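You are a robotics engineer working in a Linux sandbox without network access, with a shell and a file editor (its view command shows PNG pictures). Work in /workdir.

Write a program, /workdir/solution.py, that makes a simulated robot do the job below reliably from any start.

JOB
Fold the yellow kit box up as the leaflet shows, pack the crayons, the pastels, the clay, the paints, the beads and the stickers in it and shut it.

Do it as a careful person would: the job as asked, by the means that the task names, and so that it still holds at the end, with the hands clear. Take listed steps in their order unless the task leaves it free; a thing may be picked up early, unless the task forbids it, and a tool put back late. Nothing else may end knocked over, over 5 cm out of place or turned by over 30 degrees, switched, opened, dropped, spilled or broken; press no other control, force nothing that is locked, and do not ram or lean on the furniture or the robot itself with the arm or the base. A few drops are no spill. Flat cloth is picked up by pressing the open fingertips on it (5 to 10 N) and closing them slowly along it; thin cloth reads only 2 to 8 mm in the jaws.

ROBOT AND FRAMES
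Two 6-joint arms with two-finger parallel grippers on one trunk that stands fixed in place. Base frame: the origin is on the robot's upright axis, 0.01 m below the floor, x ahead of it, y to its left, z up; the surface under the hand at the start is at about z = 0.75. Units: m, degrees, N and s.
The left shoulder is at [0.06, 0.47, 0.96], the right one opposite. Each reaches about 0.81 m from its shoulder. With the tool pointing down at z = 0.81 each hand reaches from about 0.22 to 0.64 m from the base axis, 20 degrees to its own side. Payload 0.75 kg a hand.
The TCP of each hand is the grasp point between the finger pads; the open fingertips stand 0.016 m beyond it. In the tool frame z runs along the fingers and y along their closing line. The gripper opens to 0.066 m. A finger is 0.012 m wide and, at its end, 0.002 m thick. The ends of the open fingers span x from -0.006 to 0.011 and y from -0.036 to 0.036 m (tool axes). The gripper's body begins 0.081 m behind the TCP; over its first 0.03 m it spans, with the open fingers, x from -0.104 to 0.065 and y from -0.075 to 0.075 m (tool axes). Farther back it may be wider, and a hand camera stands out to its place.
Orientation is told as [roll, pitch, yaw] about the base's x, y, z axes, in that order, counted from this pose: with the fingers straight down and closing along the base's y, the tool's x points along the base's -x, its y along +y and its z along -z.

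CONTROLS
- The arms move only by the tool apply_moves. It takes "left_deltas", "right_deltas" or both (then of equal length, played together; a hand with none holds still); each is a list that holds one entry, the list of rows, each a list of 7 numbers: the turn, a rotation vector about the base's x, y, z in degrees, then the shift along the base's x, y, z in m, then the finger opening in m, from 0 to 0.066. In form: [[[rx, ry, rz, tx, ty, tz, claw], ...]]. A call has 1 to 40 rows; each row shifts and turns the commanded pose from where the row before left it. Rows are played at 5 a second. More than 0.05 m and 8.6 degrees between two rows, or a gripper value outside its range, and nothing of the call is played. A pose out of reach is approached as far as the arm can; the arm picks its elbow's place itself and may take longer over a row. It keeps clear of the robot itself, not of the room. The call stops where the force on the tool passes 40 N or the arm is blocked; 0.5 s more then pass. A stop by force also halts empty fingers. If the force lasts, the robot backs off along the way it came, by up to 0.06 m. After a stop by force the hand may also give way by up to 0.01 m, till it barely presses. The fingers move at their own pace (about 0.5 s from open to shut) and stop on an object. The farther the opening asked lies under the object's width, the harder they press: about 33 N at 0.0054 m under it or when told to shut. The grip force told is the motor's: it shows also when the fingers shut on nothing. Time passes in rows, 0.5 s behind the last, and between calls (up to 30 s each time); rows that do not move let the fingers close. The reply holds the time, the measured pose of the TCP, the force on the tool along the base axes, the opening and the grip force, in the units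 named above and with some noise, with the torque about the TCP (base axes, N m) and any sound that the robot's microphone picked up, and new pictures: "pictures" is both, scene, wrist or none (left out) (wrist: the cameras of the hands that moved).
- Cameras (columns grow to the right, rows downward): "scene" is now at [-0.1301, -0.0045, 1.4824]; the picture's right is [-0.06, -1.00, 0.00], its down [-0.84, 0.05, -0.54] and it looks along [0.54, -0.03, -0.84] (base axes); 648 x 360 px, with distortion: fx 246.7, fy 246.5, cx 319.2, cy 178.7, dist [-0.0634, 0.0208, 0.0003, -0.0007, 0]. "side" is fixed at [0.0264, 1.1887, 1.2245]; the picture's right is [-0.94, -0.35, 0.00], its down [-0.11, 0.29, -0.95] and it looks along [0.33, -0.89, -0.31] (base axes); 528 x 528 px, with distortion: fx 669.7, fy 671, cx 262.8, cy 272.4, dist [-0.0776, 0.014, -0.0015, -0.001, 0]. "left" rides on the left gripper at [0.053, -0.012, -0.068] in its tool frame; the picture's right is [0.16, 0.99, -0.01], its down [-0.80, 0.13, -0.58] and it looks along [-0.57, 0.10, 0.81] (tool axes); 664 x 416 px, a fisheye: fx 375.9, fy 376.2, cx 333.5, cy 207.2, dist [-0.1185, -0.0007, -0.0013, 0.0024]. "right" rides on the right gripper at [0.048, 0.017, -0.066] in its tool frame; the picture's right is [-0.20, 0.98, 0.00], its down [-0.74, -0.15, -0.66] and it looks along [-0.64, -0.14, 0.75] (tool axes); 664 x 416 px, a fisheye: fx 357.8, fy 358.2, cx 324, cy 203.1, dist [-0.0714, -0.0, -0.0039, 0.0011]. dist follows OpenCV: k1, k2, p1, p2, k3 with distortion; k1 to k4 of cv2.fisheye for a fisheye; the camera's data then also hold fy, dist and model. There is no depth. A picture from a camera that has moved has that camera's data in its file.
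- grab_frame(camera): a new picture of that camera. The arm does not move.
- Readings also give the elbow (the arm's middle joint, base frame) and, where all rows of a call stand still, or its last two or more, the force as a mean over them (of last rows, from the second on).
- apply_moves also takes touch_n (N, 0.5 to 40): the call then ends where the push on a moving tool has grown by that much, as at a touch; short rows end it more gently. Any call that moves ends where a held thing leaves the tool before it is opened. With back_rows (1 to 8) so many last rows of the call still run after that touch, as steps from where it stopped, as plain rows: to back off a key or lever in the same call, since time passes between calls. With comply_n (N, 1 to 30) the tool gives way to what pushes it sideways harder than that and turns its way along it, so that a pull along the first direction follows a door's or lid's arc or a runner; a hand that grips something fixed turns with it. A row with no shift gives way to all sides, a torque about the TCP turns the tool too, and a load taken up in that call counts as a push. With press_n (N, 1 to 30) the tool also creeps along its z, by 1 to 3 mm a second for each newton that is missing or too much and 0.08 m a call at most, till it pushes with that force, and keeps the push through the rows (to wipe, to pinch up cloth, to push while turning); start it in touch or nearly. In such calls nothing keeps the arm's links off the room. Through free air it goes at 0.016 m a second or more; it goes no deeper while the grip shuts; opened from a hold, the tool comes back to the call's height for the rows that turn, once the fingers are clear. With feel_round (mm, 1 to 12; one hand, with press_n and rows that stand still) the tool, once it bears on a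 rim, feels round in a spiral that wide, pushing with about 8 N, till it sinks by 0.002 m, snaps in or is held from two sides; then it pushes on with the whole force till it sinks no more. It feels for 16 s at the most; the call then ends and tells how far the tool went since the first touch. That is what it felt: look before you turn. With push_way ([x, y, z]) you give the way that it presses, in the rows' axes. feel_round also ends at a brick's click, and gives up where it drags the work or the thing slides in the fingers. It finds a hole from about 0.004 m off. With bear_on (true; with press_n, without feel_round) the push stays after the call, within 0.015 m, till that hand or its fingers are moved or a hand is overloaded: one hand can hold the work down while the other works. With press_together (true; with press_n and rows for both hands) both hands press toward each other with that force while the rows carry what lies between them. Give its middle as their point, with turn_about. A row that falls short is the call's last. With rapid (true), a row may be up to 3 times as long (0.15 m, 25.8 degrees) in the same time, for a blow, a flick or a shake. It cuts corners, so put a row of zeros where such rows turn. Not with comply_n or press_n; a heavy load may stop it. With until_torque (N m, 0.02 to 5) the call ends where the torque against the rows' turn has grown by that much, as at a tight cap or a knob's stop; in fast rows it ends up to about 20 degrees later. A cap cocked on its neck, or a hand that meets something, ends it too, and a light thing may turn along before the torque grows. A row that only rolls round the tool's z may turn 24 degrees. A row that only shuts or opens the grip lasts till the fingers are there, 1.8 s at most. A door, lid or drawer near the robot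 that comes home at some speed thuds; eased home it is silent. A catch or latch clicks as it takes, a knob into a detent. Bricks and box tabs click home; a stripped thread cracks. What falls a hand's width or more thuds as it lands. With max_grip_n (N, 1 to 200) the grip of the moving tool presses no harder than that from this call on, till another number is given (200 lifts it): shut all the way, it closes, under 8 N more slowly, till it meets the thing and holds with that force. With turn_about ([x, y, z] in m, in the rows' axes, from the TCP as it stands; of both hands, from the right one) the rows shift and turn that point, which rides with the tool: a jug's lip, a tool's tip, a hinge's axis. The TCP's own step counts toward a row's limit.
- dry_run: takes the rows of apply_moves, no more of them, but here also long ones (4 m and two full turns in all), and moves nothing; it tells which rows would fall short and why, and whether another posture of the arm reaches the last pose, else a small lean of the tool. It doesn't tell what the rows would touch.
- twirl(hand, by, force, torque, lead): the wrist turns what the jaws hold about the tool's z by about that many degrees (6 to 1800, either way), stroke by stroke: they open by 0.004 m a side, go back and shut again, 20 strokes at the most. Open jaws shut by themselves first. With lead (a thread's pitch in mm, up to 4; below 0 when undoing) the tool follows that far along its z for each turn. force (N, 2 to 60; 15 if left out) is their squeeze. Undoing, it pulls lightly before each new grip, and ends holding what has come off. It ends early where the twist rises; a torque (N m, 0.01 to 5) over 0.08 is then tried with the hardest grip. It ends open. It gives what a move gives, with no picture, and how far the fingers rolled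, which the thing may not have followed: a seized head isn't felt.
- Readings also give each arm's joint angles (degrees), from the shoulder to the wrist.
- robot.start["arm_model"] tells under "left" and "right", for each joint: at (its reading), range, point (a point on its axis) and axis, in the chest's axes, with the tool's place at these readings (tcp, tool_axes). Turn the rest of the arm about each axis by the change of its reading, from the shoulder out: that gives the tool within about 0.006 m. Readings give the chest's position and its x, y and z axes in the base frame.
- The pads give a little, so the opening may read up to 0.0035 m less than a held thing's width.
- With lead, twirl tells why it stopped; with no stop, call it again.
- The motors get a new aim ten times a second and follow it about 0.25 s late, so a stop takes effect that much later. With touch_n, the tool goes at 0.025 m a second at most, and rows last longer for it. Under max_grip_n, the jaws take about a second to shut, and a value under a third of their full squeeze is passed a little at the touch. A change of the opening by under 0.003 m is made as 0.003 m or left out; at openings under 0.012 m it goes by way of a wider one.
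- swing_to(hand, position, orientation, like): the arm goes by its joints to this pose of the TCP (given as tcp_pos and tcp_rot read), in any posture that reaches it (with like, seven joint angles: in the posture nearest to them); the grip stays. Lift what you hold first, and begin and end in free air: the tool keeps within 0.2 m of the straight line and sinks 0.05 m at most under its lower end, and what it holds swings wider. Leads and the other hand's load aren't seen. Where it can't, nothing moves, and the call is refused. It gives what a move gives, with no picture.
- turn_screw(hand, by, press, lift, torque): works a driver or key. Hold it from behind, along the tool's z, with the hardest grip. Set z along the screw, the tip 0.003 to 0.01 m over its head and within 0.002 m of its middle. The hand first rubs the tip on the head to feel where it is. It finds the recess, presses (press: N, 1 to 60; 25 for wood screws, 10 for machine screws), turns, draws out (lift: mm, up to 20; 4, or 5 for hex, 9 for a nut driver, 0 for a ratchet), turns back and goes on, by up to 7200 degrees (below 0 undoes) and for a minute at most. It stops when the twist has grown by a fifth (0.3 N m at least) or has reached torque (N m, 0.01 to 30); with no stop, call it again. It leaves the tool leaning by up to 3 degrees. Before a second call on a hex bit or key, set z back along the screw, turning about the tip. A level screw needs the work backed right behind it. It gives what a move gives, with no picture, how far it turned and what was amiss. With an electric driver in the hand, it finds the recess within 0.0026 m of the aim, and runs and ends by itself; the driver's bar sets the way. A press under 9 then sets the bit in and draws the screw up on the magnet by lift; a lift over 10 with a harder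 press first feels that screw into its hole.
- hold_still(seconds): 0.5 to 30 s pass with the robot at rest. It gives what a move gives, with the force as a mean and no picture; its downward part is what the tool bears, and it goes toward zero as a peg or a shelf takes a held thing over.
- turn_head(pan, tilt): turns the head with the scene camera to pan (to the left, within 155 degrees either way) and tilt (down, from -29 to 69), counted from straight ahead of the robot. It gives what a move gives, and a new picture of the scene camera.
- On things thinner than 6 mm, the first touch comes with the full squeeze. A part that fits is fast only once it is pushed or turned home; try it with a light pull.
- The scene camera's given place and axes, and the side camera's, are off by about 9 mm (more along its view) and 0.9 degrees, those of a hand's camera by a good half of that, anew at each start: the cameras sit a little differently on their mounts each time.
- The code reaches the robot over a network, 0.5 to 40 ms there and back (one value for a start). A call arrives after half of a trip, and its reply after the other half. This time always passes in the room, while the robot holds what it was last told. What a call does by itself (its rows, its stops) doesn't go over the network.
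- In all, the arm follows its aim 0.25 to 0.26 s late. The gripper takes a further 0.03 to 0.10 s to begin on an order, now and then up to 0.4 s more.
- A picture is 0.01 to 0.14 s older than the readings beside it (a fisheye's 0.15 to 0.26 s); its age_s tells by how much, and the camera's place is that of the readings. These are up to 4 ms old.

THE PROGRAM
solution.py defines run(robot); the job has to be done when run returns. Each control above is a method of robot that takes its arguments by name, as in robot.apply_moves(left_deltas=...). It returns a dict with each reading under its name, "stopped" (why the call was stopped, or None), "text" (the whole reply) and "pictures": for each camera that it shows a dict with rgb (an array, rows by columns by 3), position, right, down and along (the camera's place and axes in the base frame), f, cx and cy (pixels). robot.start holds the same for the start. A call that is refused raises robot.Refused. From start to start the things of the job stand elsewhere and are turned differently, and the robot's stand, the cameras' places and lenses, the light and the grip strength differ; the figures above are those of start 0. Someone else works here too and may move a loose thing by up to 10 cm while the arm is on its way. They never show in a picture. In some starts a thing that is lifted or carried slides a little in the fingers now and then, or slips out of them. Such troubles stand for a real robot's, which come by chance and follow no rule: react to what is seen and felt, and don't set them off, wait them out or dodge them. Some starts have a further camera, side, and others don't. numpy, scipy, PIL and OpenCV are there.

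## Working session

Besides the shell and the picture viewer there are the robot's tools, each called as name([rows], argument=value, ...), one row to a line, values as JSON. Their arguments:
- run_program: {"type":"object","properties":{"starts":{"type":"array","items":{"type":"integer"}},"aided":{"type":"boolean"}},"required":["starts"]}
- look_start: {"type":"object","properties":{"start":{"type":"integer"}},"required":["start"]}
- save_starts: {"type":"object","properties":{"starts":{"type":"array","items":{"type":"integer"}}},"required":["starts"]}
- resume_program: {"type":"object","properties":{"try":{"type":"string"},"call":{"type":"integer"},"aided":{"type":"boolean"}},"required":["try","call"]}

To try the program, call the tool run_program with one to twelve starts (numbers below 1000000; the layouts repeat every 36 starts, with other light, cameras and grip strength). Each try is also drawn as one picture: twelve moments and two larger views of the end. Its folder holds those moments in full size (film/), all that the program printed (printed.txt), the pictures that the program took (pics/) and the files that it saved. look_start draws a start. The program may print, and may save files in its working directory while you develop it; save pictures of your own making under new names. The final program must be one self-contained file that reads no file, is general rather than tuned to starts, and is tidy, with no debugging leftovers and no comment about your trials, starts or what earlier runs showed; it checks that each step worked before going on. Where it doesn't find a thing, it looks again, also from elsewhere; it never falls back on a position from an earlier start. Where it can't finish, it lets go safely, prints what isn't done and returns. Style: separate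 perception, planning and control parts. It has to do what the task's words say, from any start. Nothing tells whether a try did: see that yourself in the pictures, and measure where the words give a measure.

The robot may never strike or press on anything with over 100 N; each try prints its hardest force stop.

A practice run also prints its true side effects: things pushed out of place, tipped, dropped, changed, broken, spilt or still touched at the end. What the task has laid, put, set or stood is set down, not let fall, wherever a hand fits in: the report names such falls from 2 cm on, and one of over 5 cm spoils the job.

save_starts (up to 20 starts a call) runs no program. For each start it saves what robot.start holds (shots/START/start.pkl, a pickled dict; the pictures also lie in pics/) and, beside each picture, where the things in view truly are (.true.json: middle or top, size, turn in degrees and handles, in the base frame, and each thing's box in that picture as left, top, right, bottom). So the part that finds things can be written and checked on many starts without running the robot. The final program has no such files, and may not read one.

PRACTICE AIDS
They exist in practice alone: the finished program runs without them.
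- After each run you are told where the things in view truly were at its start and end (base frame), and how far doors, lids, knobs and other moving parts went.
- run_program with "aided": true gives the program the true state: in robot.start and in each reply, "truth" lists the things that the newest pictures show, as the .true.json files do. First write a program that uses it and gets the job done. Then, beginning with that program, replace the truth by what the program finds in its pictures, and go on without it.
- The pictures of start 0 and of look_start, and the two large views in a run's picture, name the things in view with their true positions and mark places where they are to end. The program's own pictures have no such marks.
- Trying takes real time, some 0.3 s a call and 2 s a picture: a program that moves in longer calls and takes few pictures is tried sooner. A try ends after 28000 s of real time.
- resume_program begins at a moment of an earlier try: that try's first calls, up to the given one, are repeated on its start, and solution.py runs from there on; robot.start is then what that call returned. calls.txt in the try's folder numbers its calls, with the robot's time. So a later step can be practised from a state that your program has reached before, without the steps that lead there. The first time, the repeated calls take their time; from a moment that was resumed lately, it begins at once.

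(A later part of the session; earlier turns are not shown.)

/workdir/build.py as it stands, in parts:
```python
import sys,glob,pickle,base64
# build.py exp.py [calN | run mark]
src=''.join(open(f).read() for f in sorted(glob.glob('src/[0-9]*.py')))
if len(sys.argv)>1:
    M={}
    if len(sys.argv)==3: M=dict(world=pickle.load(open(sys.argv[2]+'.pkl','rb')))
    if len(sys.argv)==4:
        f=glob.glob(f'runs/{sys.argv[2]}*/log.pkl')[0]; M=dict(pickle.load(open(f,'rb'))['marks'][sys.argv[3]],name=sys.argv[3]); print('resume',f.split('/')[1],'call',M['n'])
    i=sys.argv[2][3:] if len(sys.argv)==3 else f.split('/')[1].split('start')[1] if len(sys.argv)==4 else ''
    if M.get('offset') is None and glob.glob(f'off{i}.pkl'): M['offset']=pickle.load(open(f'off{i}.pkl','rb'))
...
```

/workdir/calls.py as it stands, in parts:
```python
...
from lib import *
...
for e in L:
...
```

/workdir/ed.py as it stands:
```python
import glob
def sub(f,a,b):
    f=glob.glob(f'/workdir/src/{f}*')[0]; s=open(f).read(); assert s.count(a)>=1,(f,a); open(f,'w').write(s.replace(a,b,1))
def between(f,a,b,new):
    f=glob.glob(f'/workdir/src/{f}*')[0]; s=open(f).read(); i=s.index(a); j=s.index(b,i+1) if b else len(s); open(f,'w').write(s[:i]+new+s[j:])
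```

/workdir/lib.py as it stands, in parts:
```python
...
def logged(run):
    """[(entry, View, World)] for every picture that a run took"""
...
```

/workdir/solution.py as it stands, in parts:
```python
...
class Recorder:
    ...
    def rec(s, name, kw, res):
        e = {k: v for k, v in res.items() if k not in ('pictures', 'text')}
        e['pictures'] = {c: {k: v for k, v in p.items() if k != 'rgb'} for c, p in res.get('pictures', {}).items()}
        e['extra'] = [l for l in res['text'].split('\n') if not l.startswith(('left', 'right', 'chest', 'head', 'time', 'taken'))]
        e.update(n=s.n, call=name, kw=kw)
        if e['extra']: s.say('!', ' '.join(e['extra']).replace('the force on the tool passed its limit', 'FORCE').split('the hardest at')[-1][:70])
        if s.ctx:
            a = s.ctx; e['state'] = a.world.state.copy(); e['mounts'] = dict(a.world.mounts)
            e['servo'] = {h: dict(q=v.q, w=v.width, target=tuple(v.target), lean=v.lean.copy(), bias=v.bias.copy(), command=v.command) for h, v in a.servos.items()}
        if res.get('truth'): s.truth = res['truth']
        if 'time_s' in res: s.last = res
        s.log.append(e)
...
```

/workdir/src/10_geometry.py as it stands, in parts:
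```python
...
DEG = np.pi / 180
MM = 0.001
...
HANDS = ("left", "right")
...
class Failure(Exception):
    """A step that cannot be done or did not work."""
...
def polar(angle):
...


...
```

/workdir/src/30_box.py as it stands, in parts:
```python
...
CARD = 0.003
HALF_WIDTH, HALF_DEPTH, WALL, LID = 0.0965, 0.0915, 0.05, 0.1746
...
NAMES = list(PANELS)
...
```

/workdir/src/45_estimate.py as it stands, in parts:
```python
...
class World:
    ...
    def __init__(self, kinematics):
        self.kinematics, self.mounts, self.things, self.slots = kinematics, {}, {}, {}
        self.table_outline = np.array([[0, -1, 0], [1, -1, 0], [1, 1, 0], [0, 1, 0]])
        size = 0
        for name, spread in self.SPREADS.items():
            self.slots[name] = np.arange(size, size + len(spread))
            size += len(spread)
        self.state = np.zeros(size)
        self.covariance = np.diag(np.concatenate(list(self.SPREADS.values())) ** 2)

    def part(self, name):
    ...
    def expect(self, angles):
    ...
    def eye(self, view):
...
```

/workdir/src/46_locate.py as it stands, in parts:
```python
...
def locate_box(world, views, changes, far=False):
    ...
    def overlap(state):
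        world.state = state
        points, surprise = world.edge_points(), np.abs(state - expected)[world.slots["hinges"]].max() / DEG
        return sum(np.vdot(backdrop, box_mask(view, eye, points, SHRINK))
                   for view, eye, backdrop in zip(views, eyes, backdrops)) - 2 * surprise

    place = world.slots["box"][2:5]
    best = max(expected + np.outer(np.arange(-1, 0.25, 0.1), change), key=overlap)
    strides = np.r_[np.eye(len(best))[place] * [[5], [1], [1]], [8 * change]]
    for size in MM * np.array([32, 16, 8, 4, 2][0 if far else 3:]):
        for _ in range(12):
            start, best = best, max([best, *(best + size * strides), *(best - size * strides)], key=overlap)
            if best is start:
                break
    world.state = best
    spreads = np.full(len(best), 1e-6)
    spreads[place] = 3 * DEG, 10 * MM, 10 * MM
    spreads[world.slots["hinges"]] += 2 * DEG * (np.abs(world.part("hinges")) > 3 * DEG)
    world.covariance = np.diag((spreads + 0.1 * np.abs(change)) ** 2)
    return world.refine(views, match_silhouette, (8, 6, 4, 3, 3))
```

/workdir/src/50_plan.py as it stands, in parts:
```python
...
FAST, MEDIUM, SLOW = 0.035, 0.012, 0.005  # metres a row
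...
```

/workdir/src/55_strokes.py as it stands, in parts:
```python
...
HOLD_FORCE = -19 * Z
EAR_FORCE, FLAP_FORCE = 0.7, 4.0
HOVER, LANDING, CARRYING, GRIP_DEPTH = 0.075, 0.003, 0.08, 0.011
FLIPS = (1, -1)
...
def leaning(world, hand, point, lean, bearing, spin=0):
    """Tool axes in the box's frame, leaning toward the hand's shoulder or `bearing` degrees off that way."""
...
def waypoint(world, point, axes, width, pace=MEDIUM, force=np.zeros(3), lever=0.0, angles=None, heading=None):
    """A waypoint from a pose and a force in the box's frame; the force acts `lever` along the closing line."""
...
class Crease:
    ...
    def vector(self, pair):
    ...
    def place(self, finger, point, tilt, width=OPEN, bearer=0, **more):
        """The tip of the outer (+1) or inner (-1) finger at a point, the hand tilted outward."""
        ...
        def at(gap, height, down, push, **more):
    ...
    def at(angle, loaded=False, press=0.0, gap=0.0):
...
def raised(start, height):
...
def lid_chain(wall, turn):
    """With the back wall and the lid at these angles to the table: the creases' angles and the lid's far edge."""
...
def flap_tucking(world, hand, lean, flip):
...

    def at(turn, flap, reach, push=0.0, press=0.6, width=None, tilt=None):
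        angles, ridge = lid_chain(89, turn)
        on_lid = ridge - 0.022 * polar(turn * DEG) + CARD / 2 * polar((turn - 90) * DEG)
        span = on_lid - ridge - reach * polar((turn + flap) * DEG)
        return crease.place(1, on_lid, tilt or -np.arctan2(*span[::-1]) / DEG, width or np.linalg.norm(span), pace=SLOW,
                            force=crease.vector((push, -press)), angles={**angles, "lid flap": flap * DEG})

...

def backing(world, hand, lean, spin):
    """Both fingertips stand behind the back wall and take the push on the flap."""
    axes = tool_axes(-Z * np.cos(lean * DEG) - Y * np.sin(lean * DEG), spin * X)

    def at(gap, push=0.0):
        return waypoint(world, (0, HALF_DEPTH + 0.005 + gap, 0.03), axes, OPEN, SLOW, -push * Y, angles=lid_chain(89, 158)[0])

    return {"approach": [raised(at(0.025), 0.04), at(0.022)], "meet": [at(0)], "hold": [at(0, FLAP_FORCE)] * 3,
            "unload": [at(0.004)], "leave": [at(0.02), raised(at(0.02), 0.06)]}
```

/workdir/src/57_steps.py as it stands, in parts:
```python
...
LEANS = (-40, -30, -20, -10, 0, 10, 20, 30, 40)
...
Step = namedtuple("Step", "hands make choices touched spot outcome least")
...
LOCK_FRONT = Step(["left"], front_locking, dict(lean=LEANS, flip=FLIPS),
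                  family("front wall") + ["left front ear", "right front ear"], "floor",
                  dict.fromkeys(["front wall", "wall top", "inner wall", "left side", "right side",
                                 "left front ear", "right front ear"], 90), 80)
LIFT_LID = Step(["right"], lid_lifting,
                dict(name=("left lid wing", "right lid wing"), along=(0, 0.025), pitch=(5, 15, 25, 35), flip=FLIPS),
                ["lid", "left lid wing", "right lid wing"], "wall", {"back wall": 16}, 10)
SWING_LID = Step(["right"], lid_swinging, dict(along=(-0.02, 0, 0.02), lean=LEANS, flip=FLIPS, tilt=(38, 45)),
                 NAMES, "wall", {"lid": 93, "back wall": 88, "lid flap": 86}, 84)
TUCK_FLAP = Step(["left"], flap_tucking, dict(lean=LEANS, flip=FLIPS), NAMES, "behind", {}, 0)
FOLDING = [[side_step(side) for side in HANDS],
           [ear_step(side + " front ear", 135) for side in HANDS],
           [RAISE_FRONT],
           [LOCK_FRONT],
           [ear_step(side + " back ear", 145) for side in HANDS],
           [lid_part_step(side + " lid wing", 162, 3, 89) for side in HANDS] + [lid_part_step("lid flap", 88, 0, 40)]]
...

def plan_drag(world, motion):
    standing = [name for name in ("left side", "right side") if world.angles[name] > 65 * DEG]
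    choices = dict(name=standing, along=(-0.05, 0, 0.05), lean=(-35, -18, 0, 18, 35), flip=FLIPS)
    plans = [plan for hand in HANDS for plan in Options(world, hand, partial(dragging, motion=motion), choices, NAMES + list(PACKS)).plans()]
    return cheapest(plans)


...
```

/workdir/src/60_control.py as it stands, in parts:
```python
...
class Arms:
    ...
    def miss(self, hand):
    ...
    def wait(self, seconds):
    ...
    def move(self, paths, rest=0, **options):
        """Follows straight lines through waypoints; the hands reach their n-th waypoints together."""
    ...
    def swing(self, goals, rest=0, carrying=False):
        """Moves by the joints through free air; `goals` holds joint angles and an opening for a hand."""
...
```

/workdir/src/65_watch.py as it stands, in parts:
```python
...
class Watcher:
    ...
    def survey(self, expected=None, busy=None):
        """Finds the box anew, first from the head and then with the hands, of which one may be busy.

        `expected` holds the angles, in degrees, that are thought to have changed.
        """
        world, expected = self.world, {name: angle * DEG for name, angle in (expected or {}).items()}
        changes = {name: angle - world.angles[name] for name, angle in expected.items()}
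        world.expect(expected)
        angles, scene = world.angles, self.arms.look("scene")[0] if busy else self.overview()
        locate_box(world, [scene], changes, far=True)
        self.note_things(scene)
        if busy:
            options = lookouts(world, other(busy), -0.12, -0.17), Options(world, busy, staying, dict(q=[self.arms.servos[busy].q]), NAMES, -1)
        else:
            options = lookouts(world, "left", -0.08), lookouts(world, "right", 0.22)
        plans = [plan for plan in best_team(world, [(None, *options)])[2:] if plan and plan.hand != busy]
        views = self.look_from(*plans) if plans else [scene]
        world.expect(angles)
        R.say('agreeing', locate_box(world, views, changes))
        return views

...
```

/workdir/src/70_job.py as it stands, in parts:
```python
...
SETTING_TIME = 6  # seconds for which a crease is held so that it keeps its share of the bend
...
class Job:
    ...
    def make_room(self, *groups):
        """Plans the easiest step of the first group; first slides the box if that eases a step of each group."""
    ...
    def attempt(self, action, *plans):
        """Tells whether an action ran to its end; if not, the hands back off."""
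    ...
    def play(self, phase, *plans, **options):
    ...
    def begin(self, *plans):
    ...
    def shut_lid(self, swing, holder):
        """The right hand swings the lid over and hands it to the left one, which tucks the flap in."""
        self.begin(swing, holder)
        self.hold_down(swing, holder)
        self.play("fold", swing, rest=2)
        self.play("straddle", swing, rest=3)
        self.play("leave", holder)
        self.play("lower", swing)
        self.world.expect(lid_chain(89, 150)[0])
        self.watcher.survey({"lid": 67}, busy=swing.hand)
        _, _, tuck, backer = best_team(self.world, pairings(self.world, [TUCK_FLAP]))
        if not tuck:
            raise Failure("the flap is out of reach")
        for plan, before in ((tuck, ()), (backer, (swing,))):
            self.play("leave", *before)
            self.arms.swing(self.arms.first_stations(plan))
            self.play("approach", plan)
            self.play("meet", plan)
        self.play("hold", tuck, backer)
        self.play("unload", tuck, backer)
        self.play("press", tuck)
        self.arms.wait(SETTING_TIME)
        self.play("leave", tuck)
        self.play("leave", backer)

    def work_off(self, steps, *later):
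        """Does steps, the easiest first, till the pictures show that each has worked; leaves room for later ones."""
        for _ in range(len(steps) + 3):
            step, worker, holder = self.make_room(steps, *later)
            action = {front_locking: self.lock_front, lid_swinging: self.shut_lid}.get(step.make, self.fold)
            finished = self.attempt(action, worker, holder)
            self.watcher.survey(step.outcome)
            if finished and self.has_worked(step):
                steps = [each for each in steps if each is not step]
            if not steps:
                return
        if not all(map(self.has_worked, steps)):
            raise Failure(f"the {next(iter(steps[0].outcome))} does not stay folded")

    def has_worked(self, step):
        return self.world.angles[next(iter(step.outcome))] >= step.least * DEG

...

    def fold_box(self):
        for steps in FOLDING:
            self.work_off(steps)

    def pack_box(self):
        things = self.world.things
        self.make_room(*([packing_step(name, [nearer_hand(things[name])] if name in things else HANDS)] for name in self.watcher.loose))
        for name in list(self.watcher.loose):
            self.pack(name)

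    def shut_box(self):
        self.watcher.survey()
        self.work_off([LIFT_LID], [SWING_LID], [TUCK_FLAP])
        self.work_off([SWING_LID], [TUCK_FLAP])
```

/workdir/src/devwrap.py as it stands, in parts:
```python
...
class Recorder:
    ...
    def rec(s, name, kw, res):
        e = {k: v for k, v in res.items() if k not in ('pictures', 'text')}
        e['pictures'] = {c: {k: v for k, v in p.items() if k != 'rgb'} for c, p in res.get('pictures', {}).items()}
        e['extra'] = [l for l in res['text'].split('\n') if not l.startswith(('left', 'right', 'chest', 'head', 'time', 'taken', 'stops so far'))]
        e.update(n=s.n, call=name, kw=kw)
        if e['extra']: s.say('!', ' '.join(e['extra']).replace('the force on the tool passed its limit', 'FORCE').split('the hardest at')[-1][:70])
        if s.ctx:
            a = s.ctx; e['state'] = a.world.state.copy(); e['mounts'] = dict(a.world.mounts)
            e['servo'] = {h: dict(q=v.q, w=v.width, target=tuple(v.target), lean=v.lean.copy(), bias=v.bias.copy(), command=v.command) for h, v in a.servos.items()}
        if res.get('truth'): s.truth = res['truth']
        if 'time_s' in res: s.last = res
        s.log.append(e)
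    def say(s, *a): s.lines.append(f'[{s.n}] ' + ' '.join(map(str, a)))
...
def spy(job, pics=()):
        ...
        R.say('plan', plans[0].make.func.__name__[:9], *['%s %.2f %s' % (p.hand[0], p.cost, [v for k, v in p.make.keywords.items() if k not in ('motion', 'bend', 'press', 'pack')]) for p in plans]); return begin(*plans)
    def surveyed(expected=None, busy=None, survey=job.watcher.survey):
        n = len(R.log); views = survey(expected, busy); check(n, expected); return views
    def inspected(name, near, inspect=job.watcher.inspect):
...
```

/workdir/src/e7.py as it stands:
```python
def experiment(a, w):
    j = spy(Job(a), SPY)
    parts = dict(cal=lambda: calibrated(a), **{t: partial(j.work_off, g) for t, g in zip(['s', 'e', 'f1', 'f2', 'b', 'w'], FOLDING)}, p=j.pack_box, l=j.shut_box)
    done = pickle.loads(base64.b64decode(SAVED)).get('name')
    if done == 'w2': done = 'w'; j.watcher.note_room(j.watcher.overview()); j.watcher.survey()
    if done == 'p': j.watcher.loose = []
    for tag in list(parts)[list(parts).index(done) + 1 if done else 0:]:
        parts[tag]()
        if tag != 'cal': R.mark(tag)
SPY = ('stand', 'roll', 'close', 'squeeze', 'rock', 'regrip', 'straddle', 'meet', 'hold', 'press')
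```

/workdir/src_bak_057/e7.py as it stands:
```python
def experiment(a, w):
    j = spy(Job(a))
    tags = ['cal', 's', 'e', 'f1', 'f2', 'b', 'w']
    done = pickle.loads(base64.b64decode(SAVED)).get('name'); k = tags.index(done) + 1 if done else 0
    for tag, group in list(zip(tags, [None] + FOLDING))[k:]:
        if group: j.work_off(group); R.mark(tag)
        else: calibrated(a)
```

```bash
cd /workdir && python3 - <<'EOF'
from ed import *
sub('devwrap',"'head', 'time', 'taken'))]","'head', 'time', 'taken', 'stops so far'))]")
EOF
python3 calls.py 060 474 480 left | cut -c1-130; python3 calls.py 060 654 657 left | cut -c1-130; python3 calls.py 055 300 330 left | tail -8| cut -c1-130; ls runs/060_start9/pics | head -0; python3 - <<'EOF'
from lib import *
L=logged('060'); ims=[np.clip(v.rgb,0,255).astype(np.uint8)[...,::-1] for e,v,w in L if e['n'] in (468,476,484,485,658,665)]
cv2.imwrite('v/m.png',cv2.resize(np.vstack([np.hstack(ims[i:i+3]) for i in (0,3)]),None,fx=.8,fy=.8,interpolation=cv2.INTER_AREA))
EOF
```

```text
474 l t 899.7 f+ [  1.3 -73.9  61.4] f- [  1.3 -53.1  80.3] miss [1.3 5.1 0.6] w 28.1 g 3 stopped in row 18 (left hand): the held 
475 l t 900.4 f+ [  2.8 -75.6  59.8] f- [  2.7 -54.7  78.6] miss [ 2.7  3.5 -1. ] w 28.1 g 4
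477 l t 902.8 f+ [   1.4 -118.6   55.3] f- [  1.5 -57.2  79.9] miss [ 1.4  0.4 -0.3] w 66.1 g 0
478 l t 904.6 f+ [  -1.4 -113.5   53.8] f- [ -4.3 -53.   80.3] miss [-2.9  7.6 25.6] w 66.1 g 0 stops so far: 1, the hardest at 45
479 l t 907.2 f+ [  -0.9 -115.8  120.3] f- [ -3.4 -55.  146.2] miss [ 0.7 -2.1 -3.8] w 66.1 g 0 stops so far: 1, the hardest at 45
480 l t 909.7 f+ [  -0.9 -115.9  120.2] f- [ -3.5 -55.1 146. ] miss [ 0.6 -2.3 -3.9] w 66.1 g 0 stops so far: 1, the hardest at 45
654 l t 1269.3 f+ [ 12.6 -70.1  57.4] f- [ 13.3 -48.6  76.8] miss [12.9  9.3 -2.5] w 28.9 g 0 stops so far: 12, the hardest at 54 
656 l t 1271.7 f+ [   2.2 -117.5   52.4] f- [  2.  -56.8  76.9] miss [ 2.1  1.1 -2.4] w 65.4 g 0 stops so far: 12, the hardest at 
657 l t 1273.6 f+ [  -0.3 -110.1   45.6] f- [ -0.8 -51.8  71.5] miss [-0.6  9.8 17.9] w 63.8 g 0 stops so far: 12, the hardest at 
311 l t 619.9 f+ [  4.4 -71.5  71.1] f- [  4.8 -48.9  94.6] miss [ 4.6  5.  -0.5] w 32.7 g 1
313 l t 621.5 f+ [  3.6 -76.5  57.3] f- [  3.7 -55.2  76.3] miss [ 3.6  2.8 -2.9] w 28.5 g 1
315 l t 624.0 f+ [  -1.2 -119.2   52. ] f- [ -1.6 -58.6  76.5] miss [-1.4 -0.6 -2.8] w 65.4 g 0
317 l t 625.9 f+ [   0.2 -124.7   22.7] f- [  0.  -63.4  46.4] miss [ 0.1 -3.2 -6.1] w 65.7 g 1
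319 l t 632.5 f+ [   0.2 -124.8   22.7] f- [  0.  -63.5  46.4] miss [ 0.1 -3.3 -6.1] w 65.7 g 1
320 l t 633.6 f+ [  -1.9 -121.4   97.2] f- [ -2.4 -60.8 121.7] miss [-2.2 -0.3 -1.2] w 65.4 g 0
321 l t 635.3 f+ [  -1.8 -121.8   97.1] f- [ -2.2 -61.1 121.6] miss [-2.  -0.6 -1.3] w 65.4 g 0
323 l t 655.8 f+ [  -1.8 -121.8   97.2] f- [ -2.2 -61.1 121.7] miss [-2.  -0.6 -1.2] w 65.4 g 0
```

View /workdir/v/m.png

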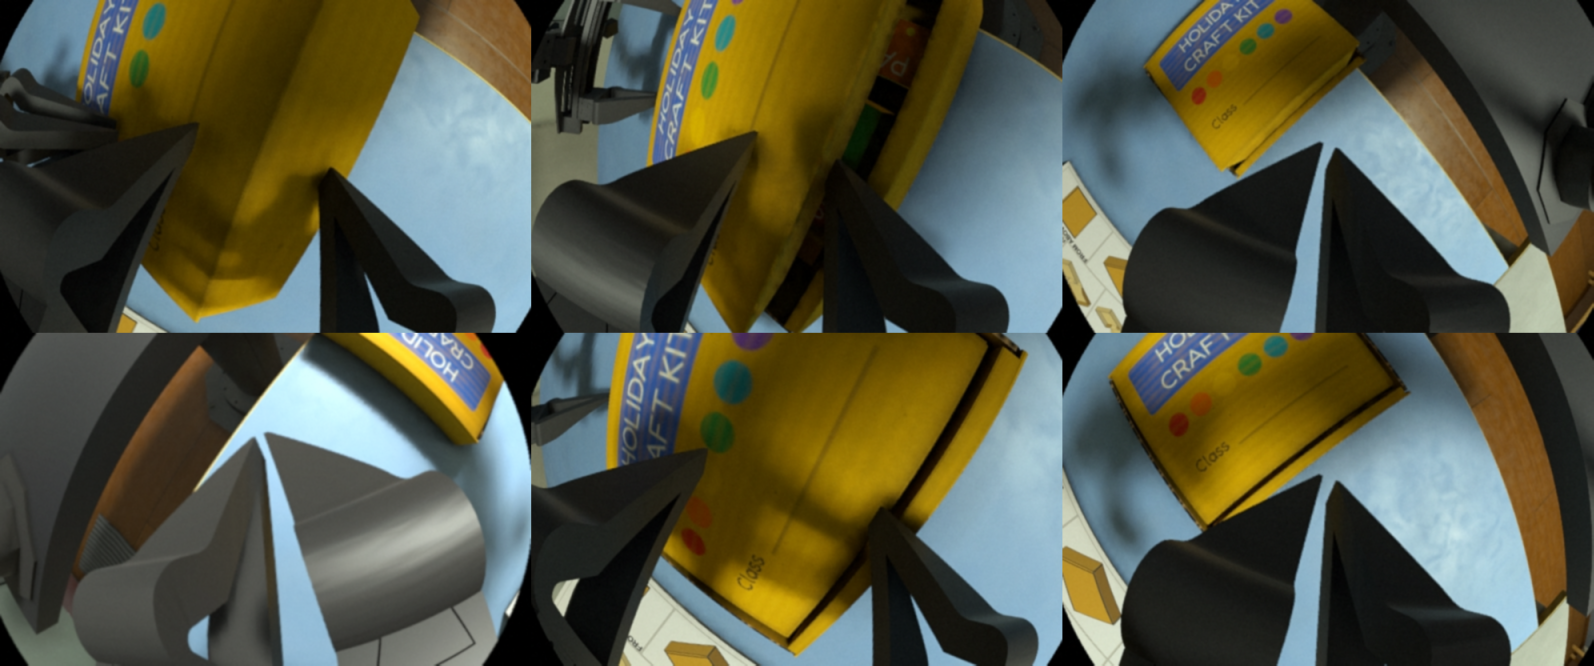

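```bash
cd /workdir && python3 - <<'EOF'
from ed import *
between('55','    def at(turn, flap, reach, push=0.0','def backing','''    def at(turn, flap, reach, push=0.0, press=0.6, width=None, tilt=None, pace=SLOW):
        angles, ridge = lid_chain(89, turn)
        on_lid = ridge - 0.022 * polar(turn * DEG) + CARD / 2 * polar((turn - 90) * DEG)
        span = on_lid - ridge - reach * polar((turn + flap) * DEG)
        return crease.place(1, on_lid, tilt or -np.arctan2(*span[::-1]) / DEG, width or np.linalg.norm(span), pace=pace,
                            force=crease.vector((push, -press)), angles={**angles, "lid flap": flap * DEG})

    first, aloft = at(155, 55, 0.034), dict(width=0.05, tilt=14)
    return {"approach": [raised(first, 0.04), raised(first, 0.012)], "meet": [at(158, 60, 0.032)],
            "hold": [at(158, 102, 0.028, FLAP_FORCE), at(164, 102, 0.028, FLAP_FORCE), at(171, 98, 0.02, FLAP_FORCE)],
            "unload": [at(171, 98, 0.02, FLAP_FORCE / 2)] + [at(171, 98, 0.02)] * 2,
            "open": [at(171, 95, 0, width=0.05, tilt=-20, pace=MEDIUM), at(173, 95, 0, pace=MEDIUM, **aloft)],
            "press": [at(180, 90, 0, press=2, **aloft)],
            "leave": [at(180, 90, 0, press=0, **aloft), raised(at(180, 90, 0, **aloft), 0.07)]}


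def lid_pressing(world, hand, lean, bearing, spin):
    """The fingertips press the lid down once its flap is tucked in."""
    point = np.array([0, -0.05, WALL + CARD])
    pressing = waypoint(world, point, leaning(world, hand, point, lean, bearing, spin), 0.02, SLOW, -2 * Z)
    return {"approach": [raised(pressing, 0.08), raised(pressing, 0.055)], "press": [pressing],
            "leave": [raised(pressing, 0), raised(pressing, 0.07)]}


''')
sub('55','''"unload": [at(0.004)], "leave": [at(0.02), raised(at(0.02), 0.06)]}''','''"unload": [at(0, FLAP_FORCE / 3), at(0), at(0.002)], "leave": [at(0.02), raised(at(0.02), 0.06)]}''')
sub('55','EAR_FORCE, FLAP_FORCE = 0.7, 4.0','EAR_FORCE, FLAP_FORCE = 0.7, 3.0')
sub('57','''                 NAMES, "wall", {"lid": 93, "back wall": 88, "lid flap": 86}, 84)
TUCK_FLAP = Step(["left"], flap_tucking, dict(lean=LEANS, flip=FLIPS), NAMES, "behind", {}, 0)''','''                 NAMES, "wall", {"lid": 93, "back wall": 88}, 0)
TUCK_FLAP = Step(["left"], flap_tucking, dict(lean=LEANS, flip=FLIPS), NAMES, "behind", {}, 0)
PRESS_LID = Step(HANDS, lid_pressing, dict(lean=(10, 25, 40), bearing=(-30, 0, 30), spin=(0, 180)), NAMES, None, SWING_LID.outcome, 0)''')
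sub('57','''                  dict.fromkeys(["front wall", "wall top", "inner wall", "left side", "right side",
                                 "left front ear", "right front ear"], 90), 80)''','''                  {"front wall": 90, "wall top": 80, "inner wall": 100, "left side": 89, "right side": 89,
                   "left front ear": 90, "right front ear": 90}, 80)''')
sub('57','''if world.angles[name] > 65 * DEG]
''','''if world.angles[name] > 65 * DEG]
    if not standing or lid_turn(world) > 125:
        return None
''')
sub('57','''def plan_drag''','''def lid_turn(world):
    """Degrees by which the lid has come round; 180 when it is shut."""
    return (world.angles["back wall"] + world.angles["lid"]) / DEG


def plan_drag''')
sub('46','''    strides = np.r_''','''    for slot in np.flatnonzero(np.abs(change) > 20 * DEG):
        best = max(best + np.outer(np.arange(-0.3, 0.25, 0.1), change * np.eye(len(best))[slot]), key=overlap)
    strides = np.r_''')
sub('46','''2 * DEG * (np.abs(world.part("hinges")) > 3 * DEG)''','''[2 * DEG * (abs(angle) > 3 * DEG and name not in world.locked) for name, angle in world.angles.items()]''')
sub('45','''        self.table_outline = np''','''        self.locked = []  # creases that cannot move any more
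        self.table_outline = np''')
sub('70','''        self.play("unload", tuck, backer)
        self.play("press", tuck)
        self.arms.wait(SETTING_TIME)
        self.play("leave", tuck)
        self.play("leave", backer)
''','''        self.play("unload", tuck, backer, rest=1)
        self.play("open", tuck)
        self.press_home(tuck)
        self.play("leave", backer)

    def press_lid(self, plan, idle):
        self.begin(plan, idle)
        self.press_home(plan)

    def press_home(self, plan):
        """Presses ever harder till the lid is down. It is then taken to have sprung up again till it is seen to be shut."""
        pressing = plan.stroke["press"][0]
        for factor in (1, 3, 6):
            self.arms.move({plan.hand: [pressing._replace(load=factor * pressing.load)]}, rest=1)
            R.say('pressed %.1f' % (self.arms.miss(plan.hand)[2] / MM))
            if self.arms.miss(plan.hand)[2] < 0:
                break
        self.arms.wait(SETTING_TIME)
        self.play("leave", plan)
''')
sub('70',''' It is then taken to have sprung up again till it is seen to be shut.''','')
between('70','    def work_off','    def has_worked','''    def perform(self, *groups):
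        """Does the easiest step of the first group and looks at the result; returns the step if it has worked."""
        step, worker, holder = self.make_room(*groups)
        action = {front_locking: self.lock_front, lid_swinging: self.shut_lid, lid_pressing: self.press_lid}.get(step.make, self.fold)
        before = self.world.angles
        finished = self.attempt(action, worker, holder)
        self.watcher.survey(step.outcome, before)
        return step if finished and self.has_worked(step) else None

    def work_off(self, steps):
        """Does steps till the pictures show that each has worked."""
        for _ in range(len(steps) + 3):
            done = self.perform(steps)
            steps = [step for step in steps if step is not done]
            if not steps:
                return
        if not all(map(self.has_worked, steps)):
            raise Failure(f"the {next(iter(steps[0].outcome))} does not stay folded")

''')
between('70','    def fold_box','    def pack_box','''    def fold_box(self, groups=FOLDING):
        for steps in groups:
            self.work_off(steps)
            if steps[0] is LOCK_FRONT:
                self.world.locked = list(LOCK_FRONT.outcome)
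                self.world.expect({name: angle * DEG for name, angle in LOCK_FRONT.outcome.items()})

''')
between('70','    def shut_box',None,'''    def shut_box(self):
        self.watcher.survey()
        for _ in range(7):
            turn = lid_turn(self.world)
            if turn > 175:
                return
            steps = [PRESS_LID] if turn > 160 else [SWING_LID, TUCK_FLAP] if turn > 8 else [LIFT_LID, SWING_LID, TUCK_FLAP]
            self.perform(*([step] for step in steps))
        raise Failure("the lid does not stay shut")


''')
sub('70','''        self.world.expect(lid_chain(89, 150)[0])
        self.watcher.survey({"lid": 67}, busy=swing.hand)''','''        self.watcher.survey({"back wall": 89, "lid": 66}, lid_chain(89, 140)[0], busy=swing.hand)''')
sub('70','''        self.play("open", tuck)
''','''        self.world.expect({"lid flap": 87 * DEG})
        self.play("open", tuck)
''')
between('65','    def survey','        angles, scene =','''    def survey(self, expected=None, before=None, busy=None):
        """Finds the box anew, first from the head and then with the hands, of which one may be busy.

        `expected` holds the degrees to which creases are thought to have gone from their angles `before`.
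        """
        world, expected = self.world, {name: angle * DEG for name, angle in (expected or {}).items()}
        changes = {name: angle - before[name] for name, angle in expected.items()}
        world.expect(expected)
''')
sub('devwrap','''(expected=None, busy=None, survey=job.watcher.survey):
        n = len(R.log); views = survey(expected, busy)''','''(expected=None, before=None, busy=None, survey=job.watcher.survey):
        n = len(R.log); s0 = job.world.state.copy(); views = survey(expected, before, busy); R.log[-1]['survey'] = (s0, expected, before, busy, list(job.world.locked))''')
sub('e7','partial(j.work_off, g)','partial(j.fold_box, [g])')
sub('e7',"    if done == 'p':","    if done in ('f2', 'b', 'w', 'p'): w.locked = list(LOCK_FRONT.outcome); w.expect({k: v * DEG for k, v in LOCK_FRONT.outcome.items()})\n    if done == 'p':")
sub('e7',"SPY = ('stand', 'roll', 'close', 'squeeze', 'rock', 'regrip', 'straddle', 'meet', 'hold', 'press')","SPY = ('stand', 'roll', 'squeeze', 'rock', 'hold', 'open')")
EOF
python3 build.py e7.py && (python3 mock.py 5; grep "plan\|FAIL\|Trace" /tmp/mock/say.txt | cut -c1-110 | tail -32); cat s.sh
```

```text
ERROR , 0.025, 20, -1, 20] l 0.31 [0.0, 0.17, 15, -50, 180]
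[326] hop -0.5 z -5.3
[327] wedge 30.0 z 9.7
[328] rise 27.6 in 31.0
[331] hop -0.5 z -5.3
[332] wedge 30.2 z 9.9
[336] hop -0.5 z -5.1
[337] wedge 30.2 z 10.1
[348] agreeing [999]
[348] seen rlw=97
[348] == mark w t 636.199999999999
[348] Traceback run:2261 experiment:2320 pack_box:2186 make_room:1954 Failure('there is no room for the hands')
 time 636 calls 304 pics 44
[31] plan flap_fold r 0.09 ['right side', 0.01, 10, 1, 20] l 0.37 [-0.04, -0.02, 28, -50, 180]
[63] plan flap_fold l 0.48 ['left side', -0.04, -30, -1, 20] r 0.40 [0.0, 0.02, 28, 25, 0]
[95] plan ear_foldi l 0.09 ['left front ear', 10, 0, 1] r 0.11 [0.0, 0.17, 15, 0, 0]
[113] plan ear_foldi l 0.04 ['right front ear', 0, -75, -1] r 0.11 [0.0, 0.17, 15, 0, 0]
[131] plan front_rai l 0.07 [0, 0, 1, 30] r 0.56 [0.0, 0.02, 28, 25, 180]
[158] plan front_loc l 0.21 [-10, 1] r 0.29 [0.0, 0.06, 15, 25, 180]
[186] plan ear_foldi r 0.73 ['right back ear', 30, 50, -1] l 0.17 [0.0, -0.01, 15, -25, 180]
[204] plan dragging l 0.04 ['right side', -0.05, 0, -1]
[219] plan ear_foldi r 0.82 ['left back ear', 30, 50, -1] l 0.42 [0.0, -0.01, 28, -50, 180]
[237] plan flap_fold r 0.08 ['lid flap', -0.05, -10, -1, 20] l 0.58 [0.0, 0.17, 28, 25, 0]
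[269] plan flap_fold r 0.11 ['left lid wing', 0.025, 10, 1, 20] l 0.58 [0.0, 0.17, 28, 25, 0]
[301] plan dragging l 0.05 ['right side', 0.05, 0, -1]
[316] plan flap_fold r 0.41 ['right lid wing', 0.025, 20, -1, 20] l 0.31 [0.0, 0.17, 15, -50, 180]
[348] Traceback run:2261 experiment:2320 pack_box:2186 make_room:1954 Failure('there is no room for the hands'
# sh s.sh [from-line]: say.txt of the newest run(s), short
n=$(ls runs | tail -1 | cut -c1-3); for d in runs/${n}_*; do echo "## $d"; tail -n +${1:-1} $d/say.txt | sed 's/TRUE ([^)]*)//' | grep -v '^ *[~^]*$\|^  File\|^    ' | cut -c1-${2:-150}; done
```

```bash
cd /workdir && ls && wc -l src/*.py
```

```text
build.py
cal0.pkl
cal1.pkl
calls.py
dbg.py
dev.py
ed.py
f2.py
fing.py
fitkin.py
fitkin2.py
fitservo.py
flat.py
fmap.py
force.py
geo0.py
kin.pkl
last.sh
lay.py
lib.py
mock.py
mont.py
off0.pkl
off1.pkl
pics
plot.py
runs
s.sh
shots
solution.py
src
src_bak_039
src_bak_055
src_bak_057
start0
study.py
t1.py
t10.py
t11.py
t12.py
t13.py
t2.py
t3.py
t4.py
t5.py
t6.py
t7.py
t8.py
t9.py
v
   111 src/10_geometry.py
   109 src/20_arm.py
    80 src/30_box.py
   175 src/40_vision.py
   213 src/45_estimate.py
    60 src/46_locate.py
   110 src/47_things.py
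   193 src/50_plan.py
   369 src/55_strokes.py
   197 src/57_steps.py
   199 src/60_control.py
   113 src/65_watch.py
   271 src/70_job.py
    38 src/base0.py
   108 src/devwrap.py
    30 src/e1.py
    25 src/e10.py
    19 src/e11.py
    10 src/e12.py
    22 src/e13.py
    15 src/e14.py
     3 src/e15.py
    41 src/e2.py
    18 src/e3.py
    22 src/e4.py
    21 src/e5.py
    14 src/e6.py
    11 src/e7.py
    17 src/e8.py
    27 src/e9.py
    27 src/kin0.py
  2668 total
```

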